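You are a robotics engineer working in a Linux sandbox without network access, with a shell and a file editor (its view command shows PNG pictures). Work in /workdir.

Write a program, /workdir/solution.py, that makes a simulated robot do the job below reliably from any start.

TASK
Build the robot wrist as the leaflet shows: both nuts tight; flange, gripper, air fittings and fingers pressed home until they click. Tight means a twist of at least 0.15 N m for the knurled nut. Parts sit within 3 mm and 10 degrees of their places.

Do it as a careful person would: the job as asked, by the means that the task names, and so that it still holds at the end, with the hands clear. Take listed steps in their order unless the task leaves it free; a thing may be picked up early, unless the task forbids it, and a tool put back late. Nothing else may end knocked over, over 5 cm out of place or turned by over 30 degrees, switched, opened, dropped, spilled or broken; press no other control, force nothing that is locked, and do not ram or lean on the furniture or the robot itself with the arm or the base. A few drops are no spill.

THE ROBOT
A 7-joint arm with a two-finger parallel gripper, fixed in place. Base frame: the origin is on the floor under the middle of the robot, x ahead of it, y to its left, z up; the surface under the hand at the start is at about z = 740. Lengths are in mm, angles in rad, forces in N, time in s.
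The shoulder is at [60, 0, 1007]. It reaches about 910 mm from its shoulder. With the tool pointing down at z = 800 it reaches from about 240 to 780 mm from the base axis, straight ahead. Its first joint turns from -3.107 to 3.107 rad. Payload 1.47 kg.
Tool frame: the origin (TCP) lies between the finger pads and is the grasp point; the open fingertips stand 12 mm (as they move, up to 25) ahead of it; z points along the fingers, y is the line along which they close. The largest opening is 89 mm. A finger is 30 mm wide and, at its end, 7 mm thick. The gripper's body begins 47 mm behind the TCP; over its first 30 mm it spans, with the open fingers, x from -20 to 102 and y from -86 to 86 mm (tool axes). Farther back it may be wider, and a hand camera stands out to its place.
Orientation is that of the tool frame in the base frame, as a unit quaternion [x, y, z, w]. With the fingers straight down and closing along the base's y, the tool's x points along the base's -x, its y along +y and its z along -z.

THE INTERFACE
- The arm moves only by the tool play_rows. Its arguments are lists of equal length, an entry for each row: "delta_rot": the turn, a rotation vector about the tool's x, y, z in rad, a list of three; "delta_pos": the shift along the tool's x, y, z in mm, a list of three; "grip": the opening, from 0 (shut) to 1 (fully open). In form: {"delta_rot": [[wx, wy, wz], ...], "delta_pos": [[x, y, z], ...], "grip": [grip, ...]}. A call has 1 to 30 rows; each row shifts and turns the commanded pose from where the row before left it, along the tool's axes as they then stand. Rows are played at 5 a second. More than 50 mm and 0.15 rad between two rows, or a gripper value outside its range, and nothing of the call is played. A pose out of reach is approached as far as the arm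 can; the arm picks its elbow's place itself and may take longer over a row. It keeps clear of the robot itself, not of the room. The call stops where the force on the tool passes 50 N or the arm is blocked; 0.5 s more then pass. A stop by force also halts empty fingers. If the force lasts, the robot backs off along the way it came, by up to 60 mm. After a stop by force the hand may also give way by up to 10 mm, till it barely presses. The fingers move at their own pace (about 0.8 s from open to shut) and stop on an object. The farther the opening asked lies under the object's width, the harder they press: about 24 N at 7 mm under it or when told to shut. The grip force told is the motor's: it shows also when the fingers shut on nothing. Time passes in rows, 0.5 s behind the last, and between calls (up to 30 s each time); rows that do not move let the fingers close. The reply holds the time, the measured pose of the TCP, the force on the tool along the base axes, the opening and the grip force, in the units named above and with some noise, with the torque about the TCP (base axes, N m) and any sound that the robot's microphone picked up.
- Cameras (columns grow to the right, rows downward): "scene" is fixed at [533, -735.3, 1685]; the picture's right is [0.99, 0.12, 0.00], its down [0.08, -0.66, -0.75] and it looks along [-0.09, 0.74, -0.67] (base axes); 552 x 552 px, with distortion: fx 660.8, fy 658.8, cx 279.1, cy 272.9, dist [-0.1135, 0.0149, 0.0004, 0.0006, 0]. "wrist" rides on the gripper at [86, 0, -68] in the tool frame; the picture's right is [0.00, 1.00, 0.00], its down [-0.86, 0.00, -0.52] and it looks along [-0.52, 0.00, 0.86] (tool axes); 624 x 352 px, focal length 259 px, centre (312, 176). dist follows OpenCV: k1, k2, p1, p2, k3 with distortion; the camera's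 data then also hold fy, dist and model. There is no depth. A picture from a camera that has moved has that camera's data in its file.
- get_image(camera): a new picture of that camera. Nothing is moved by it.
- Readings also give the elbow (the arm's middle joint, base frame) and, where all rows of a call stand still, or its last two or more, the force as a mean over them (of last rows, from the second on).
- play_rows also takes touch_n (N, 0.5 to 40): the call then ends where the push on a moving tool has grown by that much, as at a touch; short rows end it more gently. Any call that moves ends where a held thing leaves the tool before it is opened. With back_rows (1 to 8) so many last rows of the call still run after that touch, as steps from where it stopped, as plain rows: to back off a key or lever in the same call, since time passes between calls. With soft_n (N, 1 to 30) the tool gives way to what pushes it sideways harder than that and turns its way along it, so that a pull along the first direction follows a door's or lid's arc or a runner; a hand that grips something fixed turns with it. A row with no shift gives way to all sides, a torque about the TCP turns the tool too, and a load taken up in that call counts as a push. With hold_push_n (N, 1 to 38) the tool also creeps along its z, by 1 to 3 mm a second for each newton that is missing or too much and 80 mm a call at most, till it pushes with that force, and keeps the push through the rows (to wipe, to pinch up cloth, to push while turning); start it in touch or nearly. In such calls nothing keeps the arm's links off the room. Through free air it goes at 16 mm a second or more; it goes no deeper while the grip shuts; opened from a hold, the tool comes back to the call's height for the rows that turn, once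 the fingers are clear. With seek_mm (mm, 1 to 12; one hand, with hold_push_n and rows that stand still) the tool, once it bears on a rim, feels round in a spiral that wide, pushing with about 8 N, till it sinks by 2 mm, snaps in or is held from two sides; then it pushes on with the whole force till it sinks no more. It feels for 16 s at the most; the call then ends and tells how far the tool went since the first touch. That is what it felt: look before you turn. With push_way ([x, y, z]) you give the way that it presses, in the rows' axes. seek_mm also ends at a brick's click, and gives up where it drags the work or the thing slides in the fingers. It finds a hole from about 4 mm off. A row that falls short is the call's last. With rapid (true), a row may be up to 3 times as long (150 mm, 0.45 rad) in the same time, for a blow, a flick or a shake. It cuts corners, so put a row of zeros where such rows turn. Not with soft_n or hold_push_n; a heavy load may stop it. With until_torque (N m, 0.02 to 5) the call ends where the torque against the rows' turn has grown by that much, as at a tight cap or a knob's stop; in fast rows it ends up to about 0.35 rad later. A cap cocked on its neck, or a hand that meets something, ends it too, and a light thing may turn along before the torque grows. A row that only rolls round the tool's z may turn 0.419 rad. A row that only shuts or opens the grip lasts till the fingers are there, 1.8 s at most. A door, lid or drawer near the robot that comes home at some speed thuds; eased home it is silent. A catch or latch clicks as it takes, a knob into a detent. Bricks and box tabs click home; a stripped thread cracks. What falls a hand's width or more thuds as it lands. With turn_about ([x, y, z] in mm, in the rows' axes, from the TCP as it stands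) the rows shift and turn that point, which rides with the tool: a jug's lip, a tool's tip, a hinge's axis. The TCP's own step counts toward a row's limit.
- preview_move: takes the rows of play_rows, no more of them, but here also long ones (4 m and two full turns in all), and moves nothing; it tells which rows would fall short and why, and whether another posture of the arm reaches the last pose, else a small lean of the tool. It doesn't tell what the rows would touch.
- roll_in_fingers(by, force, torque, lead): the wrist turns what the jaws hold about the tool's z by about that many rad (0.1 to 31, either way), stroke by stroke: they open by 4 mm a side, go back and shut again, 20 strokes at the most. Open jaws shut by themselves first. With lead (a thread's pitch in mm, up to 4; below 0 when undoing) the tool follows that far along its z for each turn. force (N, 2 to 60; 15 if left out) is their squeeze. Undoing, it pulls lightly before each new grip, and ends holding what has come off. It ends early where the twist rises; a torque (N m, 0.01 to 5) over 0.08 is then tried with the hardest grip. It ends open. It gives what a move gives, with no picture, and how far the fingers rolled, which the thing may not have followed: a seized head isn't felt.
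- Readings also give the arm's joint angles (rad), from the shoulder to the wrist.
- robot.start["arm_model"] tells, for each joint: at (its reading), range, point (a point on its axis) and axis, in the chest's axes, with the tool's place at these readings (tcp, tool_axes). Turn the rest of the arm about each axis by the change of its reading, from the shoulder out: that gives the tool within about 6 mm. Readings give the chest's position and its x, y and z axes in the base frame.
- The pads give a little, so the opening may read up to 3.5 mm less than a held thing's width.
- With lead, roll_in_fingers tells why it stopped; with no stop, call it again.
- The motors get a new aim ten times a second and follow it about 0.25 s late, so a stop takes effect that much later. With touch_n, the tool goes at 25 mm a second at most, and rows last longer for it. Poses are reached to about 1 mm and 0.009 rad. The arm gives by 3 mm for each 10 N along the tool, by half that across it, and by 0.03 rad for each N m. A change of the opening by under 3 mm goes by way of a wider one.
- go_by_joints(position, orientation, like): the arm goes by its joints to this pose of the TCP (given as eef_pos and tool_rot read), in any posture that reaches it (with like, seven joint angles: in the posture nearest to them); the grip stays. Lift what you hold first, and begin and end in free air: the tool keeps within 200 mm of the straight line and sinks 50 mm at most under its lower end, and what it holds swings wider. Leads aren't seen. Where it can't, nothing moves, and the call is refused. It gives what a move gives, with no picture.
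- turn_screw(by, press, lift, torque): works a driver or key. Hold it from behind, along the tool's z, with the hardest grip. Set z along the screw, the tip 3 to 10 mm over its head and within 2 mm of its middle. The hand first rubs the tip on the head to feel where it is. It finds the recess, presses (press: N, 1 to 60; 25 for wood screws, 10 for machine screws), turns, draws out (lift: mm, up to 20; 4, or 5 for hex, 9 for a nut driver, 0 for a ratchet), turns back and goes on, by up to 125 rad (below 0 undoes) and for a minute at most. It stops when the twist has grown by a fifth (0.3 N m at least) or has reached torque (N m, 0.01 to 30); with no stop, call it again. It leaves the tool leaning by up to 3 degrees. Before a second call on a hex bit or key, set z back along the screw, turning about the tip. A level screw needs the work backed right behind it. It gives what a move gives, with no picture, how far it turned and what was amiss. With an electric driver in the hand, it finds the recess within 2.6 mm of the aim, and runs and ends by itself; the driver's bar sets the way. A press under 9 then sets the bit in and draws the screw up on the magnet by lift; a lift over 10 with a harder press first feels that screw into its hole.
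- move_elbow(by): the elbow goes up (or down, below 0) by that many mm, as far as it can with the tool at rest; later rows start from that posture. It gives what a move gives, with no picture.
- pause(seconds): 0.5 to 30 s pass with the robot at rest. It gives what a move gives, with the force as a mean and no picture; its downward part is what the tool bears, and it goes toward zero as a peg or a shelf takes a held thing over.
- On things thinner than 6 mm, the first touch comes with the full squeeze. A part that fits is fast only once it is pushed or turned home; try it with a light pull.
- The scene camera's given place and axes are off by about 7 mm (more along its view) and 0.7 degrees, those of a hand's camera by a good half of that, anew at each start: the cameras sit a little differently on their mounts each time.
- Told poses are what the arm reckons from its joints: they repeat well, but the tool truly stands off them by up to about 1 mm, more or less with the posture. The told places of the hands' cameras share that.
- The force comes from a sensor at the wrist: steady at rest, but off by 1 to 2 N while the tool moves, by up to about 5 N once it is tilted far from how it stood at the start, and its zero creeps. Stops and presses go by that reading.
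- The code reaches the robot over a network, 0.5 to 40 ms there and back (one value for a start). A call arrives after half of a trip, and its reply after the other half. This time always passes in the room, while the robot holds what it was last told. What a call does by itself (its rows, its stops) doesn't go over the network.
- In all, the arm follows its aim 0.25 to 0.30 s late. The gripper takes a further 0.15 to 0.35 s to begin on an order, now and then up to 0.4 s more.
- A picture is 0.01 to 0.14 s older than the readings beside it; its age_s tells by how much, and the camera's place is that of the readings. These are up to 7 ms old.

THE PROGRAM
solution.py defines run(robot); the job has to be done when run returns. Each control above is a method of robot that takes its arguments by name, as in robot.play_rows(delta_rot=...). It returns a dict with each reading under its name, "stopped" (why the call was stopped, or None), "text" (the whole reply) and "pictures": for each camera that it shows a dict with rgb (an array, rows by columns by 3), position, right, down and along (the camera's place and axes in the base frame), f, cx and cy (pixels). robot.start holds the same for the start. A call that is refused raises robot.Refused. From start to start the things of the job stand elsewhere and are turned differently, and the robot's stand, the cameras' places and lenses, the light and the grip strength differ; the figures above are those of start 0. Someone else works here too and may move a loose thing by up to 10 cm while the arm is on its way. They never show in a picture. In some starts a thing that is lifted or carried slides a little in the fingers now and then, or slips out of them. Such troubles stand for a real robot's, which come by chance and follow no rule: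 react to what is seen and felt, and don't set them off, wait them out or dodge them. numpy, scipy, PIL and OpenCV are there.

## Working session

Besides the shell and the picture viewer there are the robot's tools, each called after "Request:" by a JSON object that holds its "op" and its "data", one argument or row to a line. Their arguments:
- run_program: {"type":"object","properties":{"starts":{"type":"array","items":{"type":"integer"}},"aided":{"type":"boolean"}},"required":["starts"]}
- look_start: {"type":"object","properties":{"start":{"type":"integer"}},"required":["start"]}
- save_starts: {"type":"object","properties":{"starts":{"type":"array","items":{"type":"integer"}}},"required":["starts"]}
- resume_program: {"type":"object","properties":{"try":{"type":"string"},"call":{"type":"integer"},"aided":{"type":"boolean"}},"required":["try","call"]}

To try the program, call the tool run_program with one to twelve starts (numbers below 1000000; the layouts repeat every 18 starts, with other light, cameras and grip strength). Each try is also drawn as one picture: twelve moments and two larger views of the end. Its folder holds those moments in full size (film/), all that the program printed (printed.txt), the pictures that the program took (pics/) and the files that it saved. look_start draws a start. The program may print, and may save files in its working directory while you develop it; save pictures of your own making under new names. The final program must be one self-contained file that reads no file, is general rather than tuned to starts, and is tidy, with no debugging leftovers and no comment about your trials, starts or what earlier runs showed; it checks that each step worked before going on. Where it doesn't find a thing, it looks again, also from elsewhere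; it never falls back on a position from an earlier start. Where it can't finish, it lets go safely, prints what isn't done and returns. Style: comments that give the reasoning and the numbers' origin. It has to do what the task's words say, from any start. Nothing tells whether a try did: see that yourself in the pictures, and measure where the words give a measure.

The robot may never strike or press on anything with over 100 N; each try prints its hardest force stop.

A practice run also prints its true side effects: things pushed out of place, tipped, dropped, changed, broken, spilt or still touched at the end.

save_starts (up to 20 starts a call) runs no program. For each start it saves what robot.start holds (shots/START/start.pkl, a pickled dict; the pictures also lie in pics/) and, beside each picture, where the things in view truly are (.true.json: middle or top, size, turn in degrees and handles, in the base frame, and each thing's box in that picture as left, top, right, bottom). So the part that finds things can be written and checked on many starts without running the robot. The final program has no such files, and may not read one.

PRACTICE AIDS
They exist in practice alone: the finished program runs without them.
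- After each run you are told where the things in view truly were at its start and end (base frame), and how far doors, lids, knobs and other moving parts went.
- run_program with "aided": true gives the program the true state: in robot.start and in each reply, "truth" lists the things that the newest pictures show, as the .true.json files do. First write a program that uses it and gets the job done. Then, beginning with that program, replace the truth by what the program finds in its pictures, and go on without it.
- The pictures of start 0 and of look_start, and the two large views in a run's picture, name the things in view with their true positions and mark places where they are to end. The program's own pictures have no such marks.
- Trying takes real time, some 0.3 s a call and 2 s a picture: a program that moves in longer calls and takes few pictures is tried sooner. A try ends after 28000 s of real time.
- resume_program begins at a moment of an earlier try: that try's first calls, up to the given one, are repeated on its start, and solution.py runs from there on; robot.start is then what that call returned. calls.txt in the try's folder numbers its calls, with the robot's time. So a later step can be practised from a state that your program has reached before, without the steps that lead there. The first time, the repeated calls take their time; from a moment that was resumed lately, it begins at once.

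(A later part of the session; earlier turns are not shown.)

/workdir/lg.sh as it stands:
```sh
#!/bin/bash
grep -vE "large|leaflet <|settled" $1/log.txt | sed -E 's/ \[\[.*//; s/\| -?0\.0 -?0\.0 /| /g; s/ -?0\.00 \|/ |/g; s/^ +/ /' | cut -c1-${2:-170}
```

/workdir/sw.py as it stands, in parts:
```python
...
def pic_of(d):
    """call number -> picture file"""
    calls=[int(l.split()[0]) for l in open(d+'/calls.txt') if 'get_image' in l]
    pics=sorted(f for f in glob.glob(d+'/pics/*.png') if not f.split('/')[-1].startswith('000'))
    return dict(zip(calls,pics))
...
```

```bash
cd /workdir; ./lg.sh runs/023_start26 170 | grep -v "route\|touch \|^ seen" | cut -c1-170 | head -120
```

```text
mount [ 1.6   0.74 -3.99] [-0.08 -0.03 -0.08] 0.93
STOCK missing [] strays [] moved [] least 0.44 cpu 21
SET ['knurled nut', 'air fitting', 'driver board', 'long spacer']
TOPPLE knurled nut 51
TROUBLE knurled nut it doesn't stand where it stood <452.20 52.90 790.90 | -167.8 -64.8 -0.4> 89.70
STOCK missing [] strays [] moved [('knurled nut', 0, array([438., 154.]))] least 0.81 cpu 36
TOPPLE knurled nut 90
 grip: lean -20.00 -0.00 roll 44.75 gape 16.00 room 19.90
 gripped 21.70 28.20 [0.55 0.38 0.05] <-0.21 0.03 0.01 | 0.0 -0.1 -0.0>
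TOPPLE air fitting 101
 grip: lean 0.00 -0.00 roll 0.00 gape 16.00 room 20.68
 gripped 12.20 27.90 [0.49 0.4  0.15] <-0.11 -0.13 0.04 | 0.0 0.2 -0.2>
TOPPLE driver board 112
TROUBLE driver board it doesn't stand where it stood <501.70 503.50 823.80 | 86.1 157.8 -0.2> 195.90
STOCK missing [] strays [] moved [('knurled nut', 0, array([438., 154.])), ('knurled nut', 1, array([507., 110.])), ('air fitting', 1, array([185., 562.]))] least 0.65 cp
TOPPLE driver board 151
 grip: lean 0.00 -0.00 roll -68.07 gape 16.00 room 24.97
 gripped 1.50 23.30 [0.67 0.35 1.03] <0.37 0.55 -1.15 | 0.1>
TOPPLE long spacer 162
REFUSED <286.96 467.57 896.00 | 152.6 95.5 0.0> it found no way there; nothing moved
TROUBLE long spacer it doesn't stand where it stood <286.60 466.80 855.30 | 152.4 95.5 0.2> 282.00
STOCK missing [] strays [] moved [('knurled nut', 0, array([438., 154.])), ('knurled nut', 1, array([507., 110.])), ('driver board', 2, array([249., 608.])), ('air fittin
TOPPLE long spacer 202
 grip: lean 0.00 -0.00 roll 0.00 gape 16.00 room 32.75
 gripped 17.50 28.30 [0.67 0.09 0.27] <0.03 0.09 -0.55 | 0.2 -0.1 0.0>
STOCK missing [] strays [] moved [('knurled nut', 0, array([438., 154.])), ('driver board', 2, array([247., 610.])), ('knurled nut', 1, array([506., 112.])), ('long space
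RIGHT knurled nut 247 400.40
 examined knurled nut stance 0 <438.02 154.37 740.00 | 0.0> moved 0.00 ['4079/0.65', '3727/0.59']
 true knurled nut [-1.02  0.63  7.  ] yaw 32.00 tilt 0
UP knurled nut 445.70
RIGHT air fitting 259 445.70
 examined air fitting stance 1 <184.60 561.84 740.00 | -97.5> moved 0.00 ['1109/0.40', '1639/0.53', '1326/0.47']
 grip: lean 60.00 -0.00 roll -5.17 gape 16.00 room 17.54
 ground [ 0.05  0.06 -0.86] [0.7 0.2 0.5]
 gripped 12.20 27.70 [ 0.72  0.35 -0.17] <0.33 -0.18 0.09 | -0.1 -0.1 -0.2>
 examined air fitting stance 0 <185.85 546.55 740.00 | 0.0> moved 1.34 ['2015/0.75', '1263/0.42', '1787/0.66']
UP air fitting 498.10
RIGHT driver board 287 498.10
 examined driver board stance 2 <247.73 607.74 740.00 | 65.7> moved 1.90 ['6880/0.38', '12194/0.50', '13471/0.61']
 true driver board [-0.47  1.68  4.  ] yaw -24.00 tilt 90
 grip: lean 0.00 -0.00 roll 7.10 gape 11.00 room 4.85
 ground [ 0.17  0.86 -2.38] [0.4 0.3 0. ]
 gripped 36.10 28.00 [0.43 0.43 0.14] <0.68 -0.34 1.08 | -0.1 0.1 0.1>
TROUBLE driver board there is no room to set it down <247.70 608.50 765.00 | -151.2 -97.6 -0.2> 520.90
STOCK missing [] strays [] moved [('driver board', 2, array([205., 632.])), ('knurled nut', 1, array([506., 112.])), ('long spacer', 1, array([502., 192.])), ('long space
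RIGHT driver board 339 564.00
 examined driver board stance 2 <205.44 633.03 740.00 | -103.3> moved 0.85 ['5225/0.27', '9825/0.44', '11062/0.52']
 true driver board [ 0.36 -1.4   4.  ] yaw -13.00 tilt 90
 grip: lean 60.00 -0.00 roll 0.38 gape 7.00 room 1.61
 ground [ 0.08 -0.05 -0.78] [ 0.2 -0.1  0.5]
 gripped 36.10 27.70 [ 0.34  0.15 -0.09] <-0.05 0.11 -0.12 | -0.1>
 push 8 {'seek_mm': 2.5} [ 0.91 -1.56  4.96] {'stopped': 'stopped in row 5: it sank and bears again, or is held from two sides; ', 'the tool went since the first touch': 
 now [-1.27  0.6   0.18]
UP driver board 639.20
RIGHT long spacer 361 639.20
 examined long spacer stance 1 <503.70 192.75 740.00 | 24.5> moved 1.90 ['4368/0.36', '6227/0.58']
 true long spacer [-2.35  1.35  9.  ] yaw -68.00 tilt 90
 grip: lean 0.00 -0.00 roll -1.06 gape 16.00 room 31.78
 ground [-0.2   0.25 -1.85] [0.2 0.1 0. ]
 gripped 17.50 27.90 [ 0.39  0.13 -0.19] <0.00 -0.49 1.05 | -0.1 -0.0 -0.3>
TROUBLE long spacer there is no room to set it down <503.50 193.20 765.70 | 175.7 38.7 0.0> 660.80
STOCK missing [] strays [] moved [('knurled nut', 1, array([506., 112.])), ('long spacer', 1, array([517., 196.])), ('long spacer', 0, array([279., 526.]))] least 0.45 cp
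RIGHT long spacer 411 698.70
 examined long spacer stance 1 <520.48 197.50 740.00 | 24.5> moved 3.23 ['4290/0.33', '6224/0.57']
 true long spacer [-2.46  0.58  9.  ] yaw -67.00 tilt 90
 grip: lean 0.00 -0.00 roll -1.33 gape 16.00 room 38.39
 ground [-0.18  0.3  -1.75] [ 0.4  0.2 -0.1]
 gripped 17.50 27.80 [ 0.19 -0.04 -0.31] <-0.30 -0.25 0.65 | -0.1>
TROUBLE long spacer there is no room to set it down <520.10 197.60 766.10 | -175.9 -38.3 -0.0> 736.60
STOCK missing [] strays [] moved [('knurled nut', 1, array([506., 112.])), ('long spacer', 1, array([517., 196.])), ('long spacer', 0, array([281., 524.]))] least 0.47 cp
RIGHT long spacer 461 777.20
 examined long spacer stance 1 <518.68 198.10 740.00 | 24.5> moved 2.16 ['4212/0.33', '6211/0.56']
 true long spacer [-1.99 -0.3   9.  ] yaw -67.00 tilt 90
 grip: lean 0.00 -0.00 roll -1.19 gape 16.00 room 37.64
 ground [ 0.12  0.4  -2.05] [0. 0. 0.]
 gripped 17.50 27.70 [ 0.22  0.22 -0.45] <-0.10 -0.71 0.85 | -0.1 -0.0 0.1>
TROUBLE long spacer there is no room to set it down <518.30 198.70 765.90 | 175.8 38.1 0.0> 815.70
GAVE UP the long spacer could not be fitted
```

View /workdir/runs/023_start26/film.png

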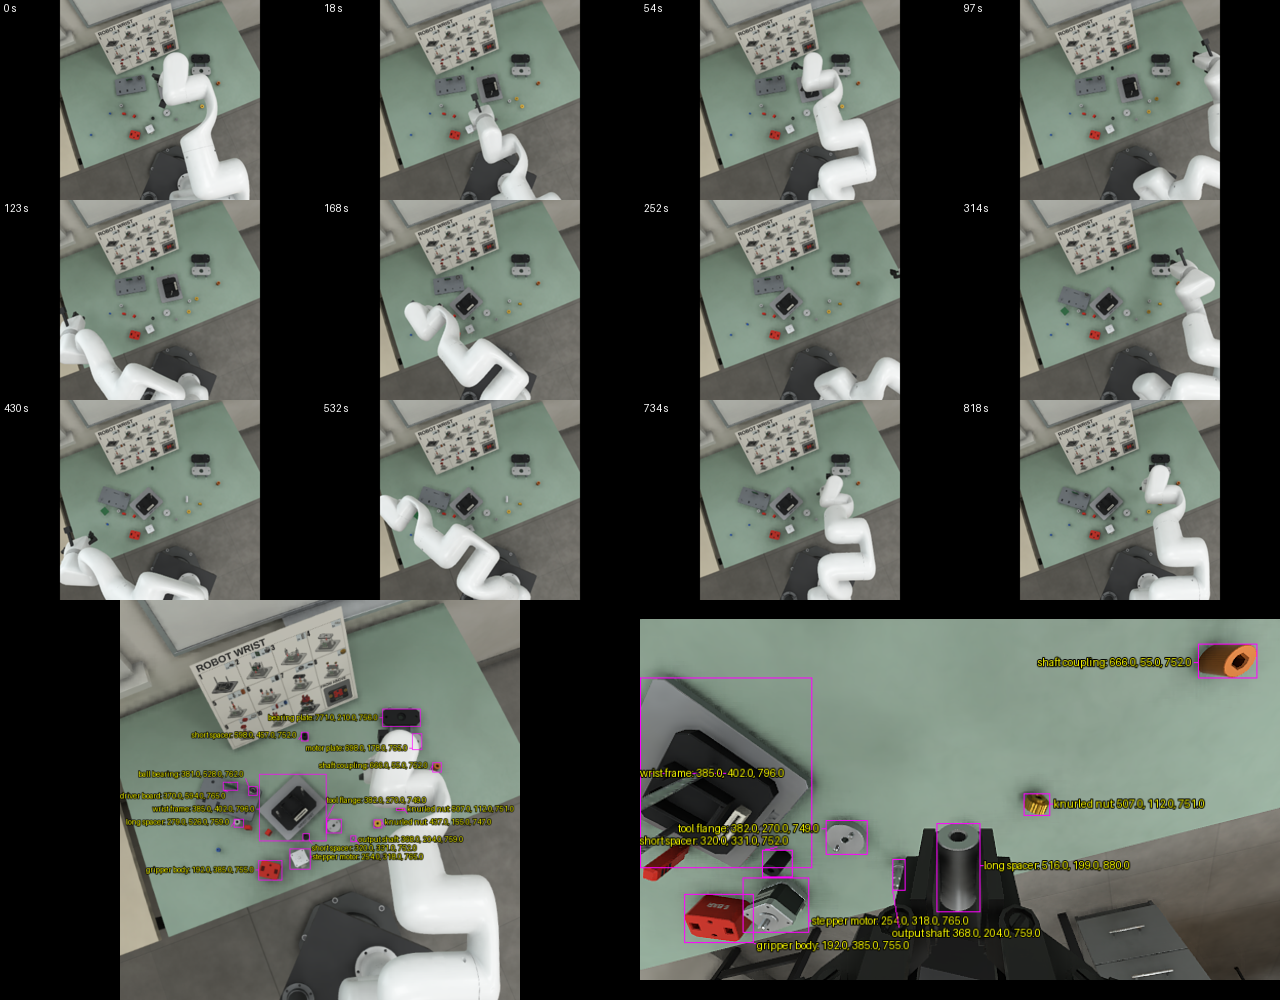

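```bash
cd /workdir && sed -n '88,114p' runs/023_start26/calls.txt | tr '\n' ';'; echo; sed -n '/TOPPLE knurled nut 90/,/TOPPLE driver board 112/p' runs/023_start26/log.txt | cut -c1-200; python3 - <<'EOF'
import cv2,numpy as np
from sw import *
P=pic_of('runs/023_start26'); ks=[k for k in P if 88<k<118]; print(ks)
ims=[cv2.imread(P[k]) for k in ks]
for k in ks: print(k,json.load(open(P[k][:-4]+'.json'))['position'])
ims+=[ims[0]*0]*(len(ims)%2)
cv2.imwrite('tmp/a.png',np.vstack([np.hstack(ims[i:i+2]) for i in range(0,len(ims),2)]))
EOF
```

```text
88 121.8 s go_by_joints;89 122.8 s play_rows;90 122.8 s get_image;91 139.2 s play_rows;92 141.8 s go_by_joints;93 144.1 s play_rows;94 144.1 s get_image;95 146.4 s play_rows;96 148.4 s play_rows;97 149.8 s play_rows;98 154.5 s play_rows;99 157.9 s play_rows;100 159.1 s play_rows;101 161.5 s play_rows;102 164.1 s play_rows;103 168.3 s go_by_joints;104 170.4 s play_rows;105 170.5 s get_image;106 172.5 s play_rows;107 174.7 s play_rows;108 176.1 s play_rows;109 179.8 s play_rows;110 184.2 s play_rows;111 185.4 s play_rows;112 187.8 s play_rows;113 190.8 s play_rows;114 193.8 s go_by_joints;
TOPPLE knurled nut 90
   seen <-0.48 0.29 -0.00 | 0.0 0.0 0.0> 0.93
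   grip: lean -20.00 -0.00 roll 44.75 gape 16.00 room 19.90
      route 5 [82 82]
   gripped 21.70 28.20 [0.55 0.38 0.05] <-0.21 0.03 0.01 | 0.0 -0.1 -0.0>
      route 17 [77 53 53 51 51 47]
   touch [-0.03 -0.04  3.83] [0.7 0.4 0.6]
TOPPLE air fitting 101
   seen <0.36 -1.50 -0.00 | 0.0 0.0 -0.0> 0.91
   grip: lean 0.00 -0.00 roll 0.00 gape 16.00 room 20.68
      route 5 [75 71]
   gripped 12.20 27.90 [0.49 0.4  0.15] <-0.11 -0.13 0.04 | 0.0 0.2 -0.2>
      route 13 [54 53 50 49 46]
   touch [-0.03 -0.34 -0.36] [0.5 0.3 0.6]
TOPPLE driver board 112
[90, 94, 105, 116]
90 [177.7, 672.2, 1070.6]
94 [550.4, 127.5, 858.8]
105 [253.7, 592.2, 876.9]
116 [454.7, 576.6, 891.1]
```

View /workdir/tmp/a.png

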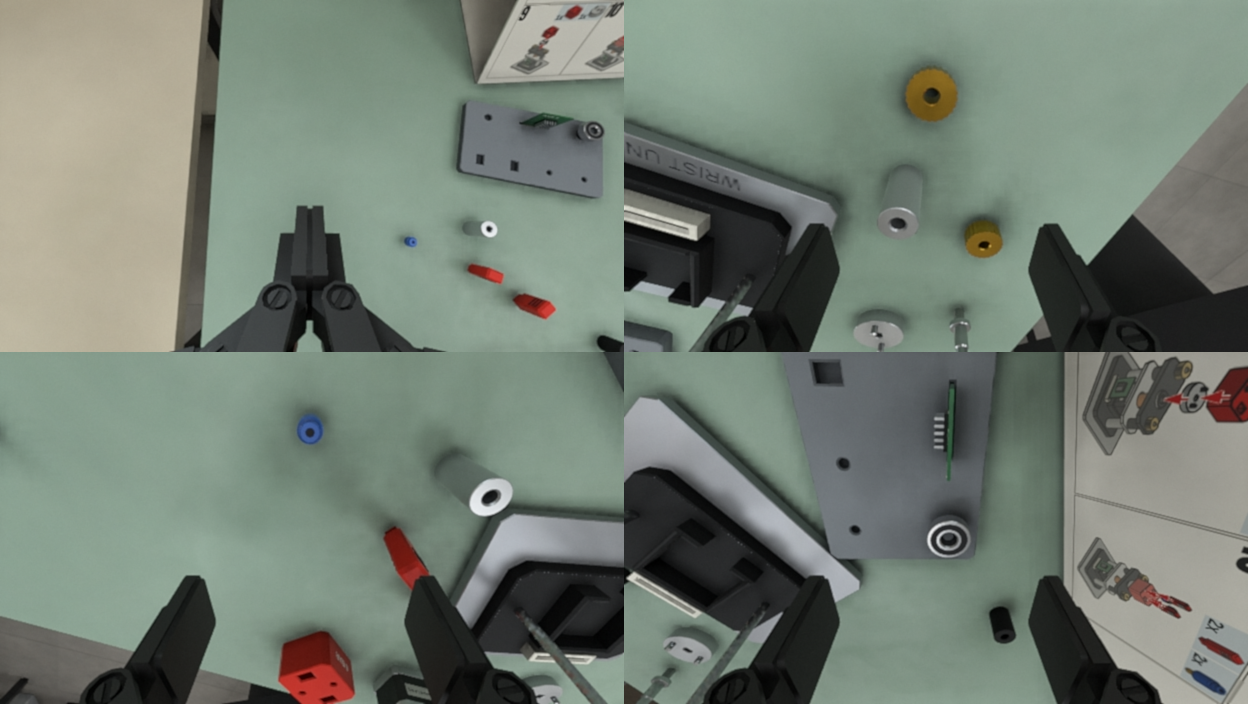

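```bash
cd /workdir && for n in 19 21 24; do echo == $n; ./lg.sh runs/023_start$n 150 | grep -v "route\|touch \|^ seen\|^ gripped\|^mount" | cut -c1-150 | head -75; done; python3 -c "
import cv2,numpy as np
ims=[cv2.imread(f'runs/023_start{n}/shown.png') for n in (19,26)]
cv2.imwrite('tmp/a.png',np.vstack(ims)); cv2.imwrite('tmp/b.png',cv2.imread('runs/023_start24/shown.png')[:640])"
```

```text
== 19
STOCK missing [] strays [] moved [] least 0.41 cpu 20
SET ['air fitting', 'output shaft', 'knurled nut', 'long spacer']
TOPPLE air fitting 51
 grip: lean 0.00 -0.00 roll 30.00 gape 16.00 room 18.59
TOPPLE output shaft 62
 grip: lean 0.00 -0.00 roll 0.00 gape 16.00 room 45.56
TOPPLE knurled nut 73
 grip: lean 0.00 -0.00 roll 30.00 gape 16.00 room 19.38
TOPPLE long spacer 84
 grip: lean 0.00 -0.00 roll 0.00 gape 16.00 room 34.64
STOCK missing [] strays [] moved [('knurled nut', 0, array([721., -48.])), ('long spacer', 1, array([510.,  44.])), ('air fitting', 2, array([ 66., 48
RIGHT air fitting 129 209.10
 examined air fitting stance 1 <64.19 492.14 740.00 | -90.0> moved 4.57 ['989/0.32', '1864/0.60', '1334/0.44']
 grip: lean 60.00 -0.00 roll -0.51 gape 16.00 room 11.49
 ground [-0.89 -0.18 -2.46] [ 0.2 -0.5  2.8]
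 examined air fitting stance 0 <40.52 468.44 740.00 | 0.0> moved 1.70 ['2005/0.71', '1310/0.43', '1820/0.66']
UP air fitting 275.70
RIGHT output shaft 157 275.70
 examined output shaft stance 1 <206.44 425.52 740.00 | -106.7> moved 2.68 ['2105/0.28', '3090/0.57']
 true output shaft [1.01 1.94 7.  ] yaw -15.00 tilt 101
 grip: lean 0.00 -0.00 roll -2.32 gape 16.00 room 30.88
 ground [ 0.26  0.28 -3.26] [-0.3 -0.1  0.4]
 examined output shaft stance 1 <67.13 529.95 740.00 | -88.9> moved 0.00 ['1981/0.33', '3374/0.61']
 true output shaft [0.97 0.85 7.  ] yaw 2.00 tilt 101
 grip: lean 60.00 -0.00 roll -1.95 gape 16.00 room 2.17
 ground [-0.68  0.06 -2.42] [-0.1  0.3  0.8]
 examined output shaft stance 0 <199.78 416.00 740.00 | 90.0> moved 1.90 ['3416/0.73', '1621/0.33']
 true output shaft [ 0.   -1.22 19.  ] yaw -26.00 tilt 0
UP output shaft 355.10
RIGHT knurled nut 201 355.10
 examined knurled nut stance 0 <719.05 -46.15 740.00 | 0.0> moved 2.55 ['3980/0.67', '3423/0.58']
 true knurled nut [ 0.95 -1.85  7.  ] yaw -32.00 tilt 0
UP knurled nut 374.40
RIGHT long spacer 213 374.40
 examined long spacer stance 1 <510.72 42.74 740.00 | 4.1> moved 1.34 ['3752/0.36', '6526/0.60']
 true long spacer [ 0.16 -1.76  9.  ] yaw 95.00 tilt 90
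 grip: lean 0.00 -0.00 roll 1.33 gape 16.00 room 14.71
 ground [-0.22  0.26 -3.45] [-0.6  0.   0.2]
TROUBLE long spacer there is no room to set it down <510.70 42.70 764.50 | 179.8 6.7 0.0> 396.60
STOCK missing [] strays [] moved [('long spacer', 1, array([560.,  20.])), ('short spacer', 0, array([ 90., 537.]))] least 0.63 cpu 60
RIGHT long spacer 263 435.60
 examined long spacer stance 1 <559.62 19.91 740.00 | 4.1> moved 0.00 ['3843/0.31', '5577/0.53']
 true long spacer [ 0.25 -1.93  9.  ] yaw 92.00 tilt 90
 grip: lean 0.00 -0.00 roll -1.81 gape 16.00 room 40.11
 ground [-0.42 -0.11 -3.85] [-0.5  0.1  0.7]
TROUBLE long spacer there is no room to set it down <559.20 19.90 764.00 | 179.9 6.1 0.2> 474.20
STOCK missing [] strays [] moved [('long spacer', 1, array([560.,  20.])), ('short spacer', 0, array([ 90., 537.]))] least 0.64 cpu 79
RIGHT long spacer 313 513.40
 examined long spacer stance 1 <560.22 19.91 740.00 | 4.1> moved 0.60 ['3934/0.32', '5715/0.54']
 true long spacer [-0.28 -0.89  9.  ] yaw 92.00 tilt 90
 grip: lean 0.00 -0.00 roll -1.81 gape 16.00 room 39.62
 ground [-0.02 -0.71 -3.55] [-0.3  0.2  0.4]
TROUBLE long spacer there is no room to set it down <560.10 19.40 764.40 | 179.8 6.5 0.2> 553.40
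GAVE UP the long spacer could not be fitted
== 21
STOCK missing [] strays [] moved [] least 0.42 cpu 21
SET ['gripper finger', 'driver board', 'shaft coupling', 'air fitting']
TOPPLE gripper finger 51
 grip: lean 0.00 -0.00 roll -15.00 gape 16.00 room 16.36
TOPPLE driver board 62
 grip: lean 0.00 -0.00 roll -78.87 gape 16.00 room 24.82
 [stopped 70] stopped in row 14: the held thing left the tool; the commanded pose is now the measured one
TROUBLE driver board the arm stopped on its way: stopped in row 14: the held thing left the tool; the commanded pose is now the measured one <397.30 4
STOCK missing ['driver board'] strays [] moved [('gripper finger', 2, array([234., 545.]))] least 0.29 cpu 37
TROUBLE driver board it is not in sight <870.50 -4.50 961.90 | -143.1 -59.2 -54.7> 154.90
STOCK missing ['driver board'] strays [] moved [('gripper finger', 1, array([231., 545.]))] least 0.31 cpu 53
TROUBLE driver board it is not in sight <254.10 484.60 967.60 | -150.3 -62.5 -41.9> 203.30
FAILED Traceback (most recent call last):
 File "solution.py", line 1932, in run
 for name in names: job.persist(name,topple,name)
 ~~~~~~~~~~~^^^^^^^^^^^^^^^^^^
 File "solution.py", line 1803, in persist
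 raise Trouble(f"the {name} could not be fitted")
<run_path>.Trouble: the driver board could not be fitted

== 24
STOCK missing [] strays [] moved [] least 0.36 cpu 22
SET ['stepper motor', 'short spacer', 'output shaft', 'gripper finger']
TOPPLE stepper motor 51
 plug [0.32 0.09  nan 0.33]
 grip: lean -20.00 -0.00 roll -34.75 gape 16.00 room 27.12
TOPPLE short spacer 66
 grip: lean 0.00 -0.00 roll -30.00 gape 16.00 room 13.74
TOPPLE output shaft 77
 grip: lean 0.00 -0.00 roll -150.00 gape 16.00 room 21.50
TOPPLE gripper finger 90
 grip: lean 40.00 -0.00 roll 30.32 gape 16.00 room 9.70
STOCK missing [] strays [] moved [('gripper finger', 0, array([152., 614.])), ('short spacer', 1, array([271., 471.])), ('stepper motor', 0, array([41
RIGHT stepper motor 137 231.80
 examined stepper motor stance 0 <411.88 489.85 740.00 | -32.7> moved 1.34 ['19553/0.41', '18963/0.37', '19373/0.39', '19159/0.38']
 true stepper motor [-3.71 -6.96 21.  ] yaw -131.00 tilt 90
TROUBLE stepper motor it doesn't stand where it stood <426.90 438.40 879.40 | 157.9 86.3 0.0> 281.20
STOCK missing [] strays [] moved [('gripper finger', 0, array([154., 612.])), ('short spacer', 1, array([271., 471.])), ('output shaft', 1, array([360
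RIGHT stepper motor 188 312.10
 examined stepper motor stance 0 <411.88 489.85 740.00 | -32.7> moved 1.34 ['19255/0.40', '18641/0.37', '19014/0.38', '18800/0.37']
 true stepper motor [-3.71 -6.96 21.  ] yaw -131.00 tilt 90
TROUBLE stepper motor it is not where it was <472.20 472.30 829.00 | 155.6 90.3 0.2> 342.30
STOCK missing [] strays [] moved [('gripper finger', 0, array([152., 614.])), ('short spacer', 1, array([271., 471.])), ('output shaft', 1, array([360
RIGHT stepper motor 231 382.90
 examined stepper motor stance 0 <411.88 489.85 740.00 | -32.7> moved 1.34 ['19290/0.40', '18733/0.37', '19022/0.38', '18897/0.37']
 true stepper motor [-3.71 -6.96 21.  ] yaw -131.00 tilt 90
TROUBLE stepper motor it is not where it was <472.50 473.30 829.30 | 155.7 90.1 -0.4> 417.80
GAVE UP the stepper motor could not be fitted
STOCK missing ['stepper motor'] strays ['stepper motor'] moved [('gripper finger', 0, array([154., 612.])), ('output shaft', 1, array([360., 374.])), 
RIGHT short spacer 273 461.00
 examined short spacer stance 1 <269.91 471.44 740.00 | 69.7> moved 0.60 ['3777/0.44', '4969/0.64']
 true short spacer [-0.38 -0.24  9.  ] yaw -23.00 tilt 90
 grip: lean 0.00 -0.00 roll -3.68 gape 16.00 room 13.58
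 ground [ 0.09  0.36 -1.95] [0.9 0.  0.2]
TROUBLE short spacer there is no room to set it down <270.20 471.40 765.90 | 147.7 102.7 0.0> 503.80
STOCK missing [] strays [] moved [('gripper finger', 0, array([154., 612.])), ('output shaft', 1, array([360., 374.])), ('short spacer', 1, array([273
RIGHT short spacer 323 541.00
 examined short spacer stance 1 <271.92 485.63 740.00 | -116.1> moved 1.20 ['3863/0.45', '5052/0.65']
 true short spacer [-0.37 -0.09  9.  ] yaw -24.00 tilt 90
 grip: lean 60.00 -0.00 roll 2.66 gape 16.00 room 6.81
 ground [-0.78  0.19 -1.31] [0.9 0.4 0.6]
 examined short spacer stance 0 <272.42 486.43 740.00 | 0.0> moved 0.85 ['4842/0.73', '3578/0.55']
 true short spacer [-0.42 -0.43 12.  ] yaw -18.00 tilt 0
UP short spacer 619.10
RIGHT output shaft 351 619.10
 examined output shaft stance 1 <360.35 373.84 740.00 | -128.9> moved 0.60 ['1774/0.32', '3521/0.64']
 true output shaft [ 1.5  -0.52  7.  ] yaw -42.00 tilt 100
 grip: lean 0.00 -0.00 roll 0.11 gape 16.00 room 21.07
 ground [-0.05 -0.04 -1.66] [1.  0.2 0.1]
 examined output shaft stance 1 <353.55 367.54 740.00 | -128.9> moved 0.60 ['1792/0.33', '3534/0.64']
 true output shaft [ 0.76 -0.09  7.  ] yaw -43.00 tilt 100
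 grip: lean 0.00 -0.00 roll 0.27 gape 16.00 room 28.77
 ground [-0.25 -0.04 -1.56] [1.  0.  0.2]
 examined output shaft stance 1 <352.95 366.94 740.00 | -128.9> moved 0.60 ['1746/0.33', '3494/0.64']
 true output shaft [ 0.54 -0.78  7.  ] yaw -43.00 tilt 100
 grip: lean 0.00 -0.00 roll 0.29 gape 16.00 room 29.52
 ground [-0.45 -0.14 -1.56] [0.8 0.2 0.2]
 examined output shaft stance 1 <353.55 368.14 740.00 | -128.9> moved 0.85 ['1752/0.33', '3480/0.63']
 true output shaft [ 0.45 -0.34  7.  ] yaw -42.00 tilt 100
 grip: lean 0.00 -0.00 roll 0.32 gape 16.00 room 28.36
 ground [ 0.25  0.26 -1.66] [1.1 0.  0.3]
 examined output shaft stance 1 <353.55 367.54 740.00 | -128.9> moved 0.60 ['1771/0.33', '3490/0.63']
 true output shaft [ 0.76 -0.09  7.  ] yaw -42.00 tilt 100
 grip: lean 0.00 -0.00 roll 0.27 gape 16.00 room 28.77
 ground [-0.15 -0.34 -1.56] [ 0.7 -0.3  0.4]
 examined output shaft stance 1 <353.55 367.54 740.00 | -128.9> moved 0.60 ['1805/0.34', '3541/0.64']
 true output shaft [ 1.39 -0.87  7.  ] yaw -42.00 tilt 100
 grip: lean 0.00 -0.00 roll 0.27 gape 16.00 room 28.77
 ground [-0.15  0.06 -1.66] [0.6 0.  0.2]
 examined output shaft stance 1 <353.55 366.94 740.00 | -128.9> moved 0.85 ['1788/0.34', '3514/0.64']
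 true output shaft [ 0.29 -0.47  7.  ] yaw -42.00 tilt 100
 grip: lean 0.00 -0.00 roll 0.23 gape 16.00 room 29.19
 ground [ 0.25 -0.24 -1.66] [1.  0.  0.2]
 examined output shaft stance 1 <353.55 367.54 740.00 | -128.9> moved 0.60 ['1776/0.33', '3494/0.64']
 true output shaft [ 1.39 -0.87  7.  ] yaw -42.00 tilt 100
 grip: lean 0.00 -0.00 roll 0.27 gape 16.00 room 28.77
```

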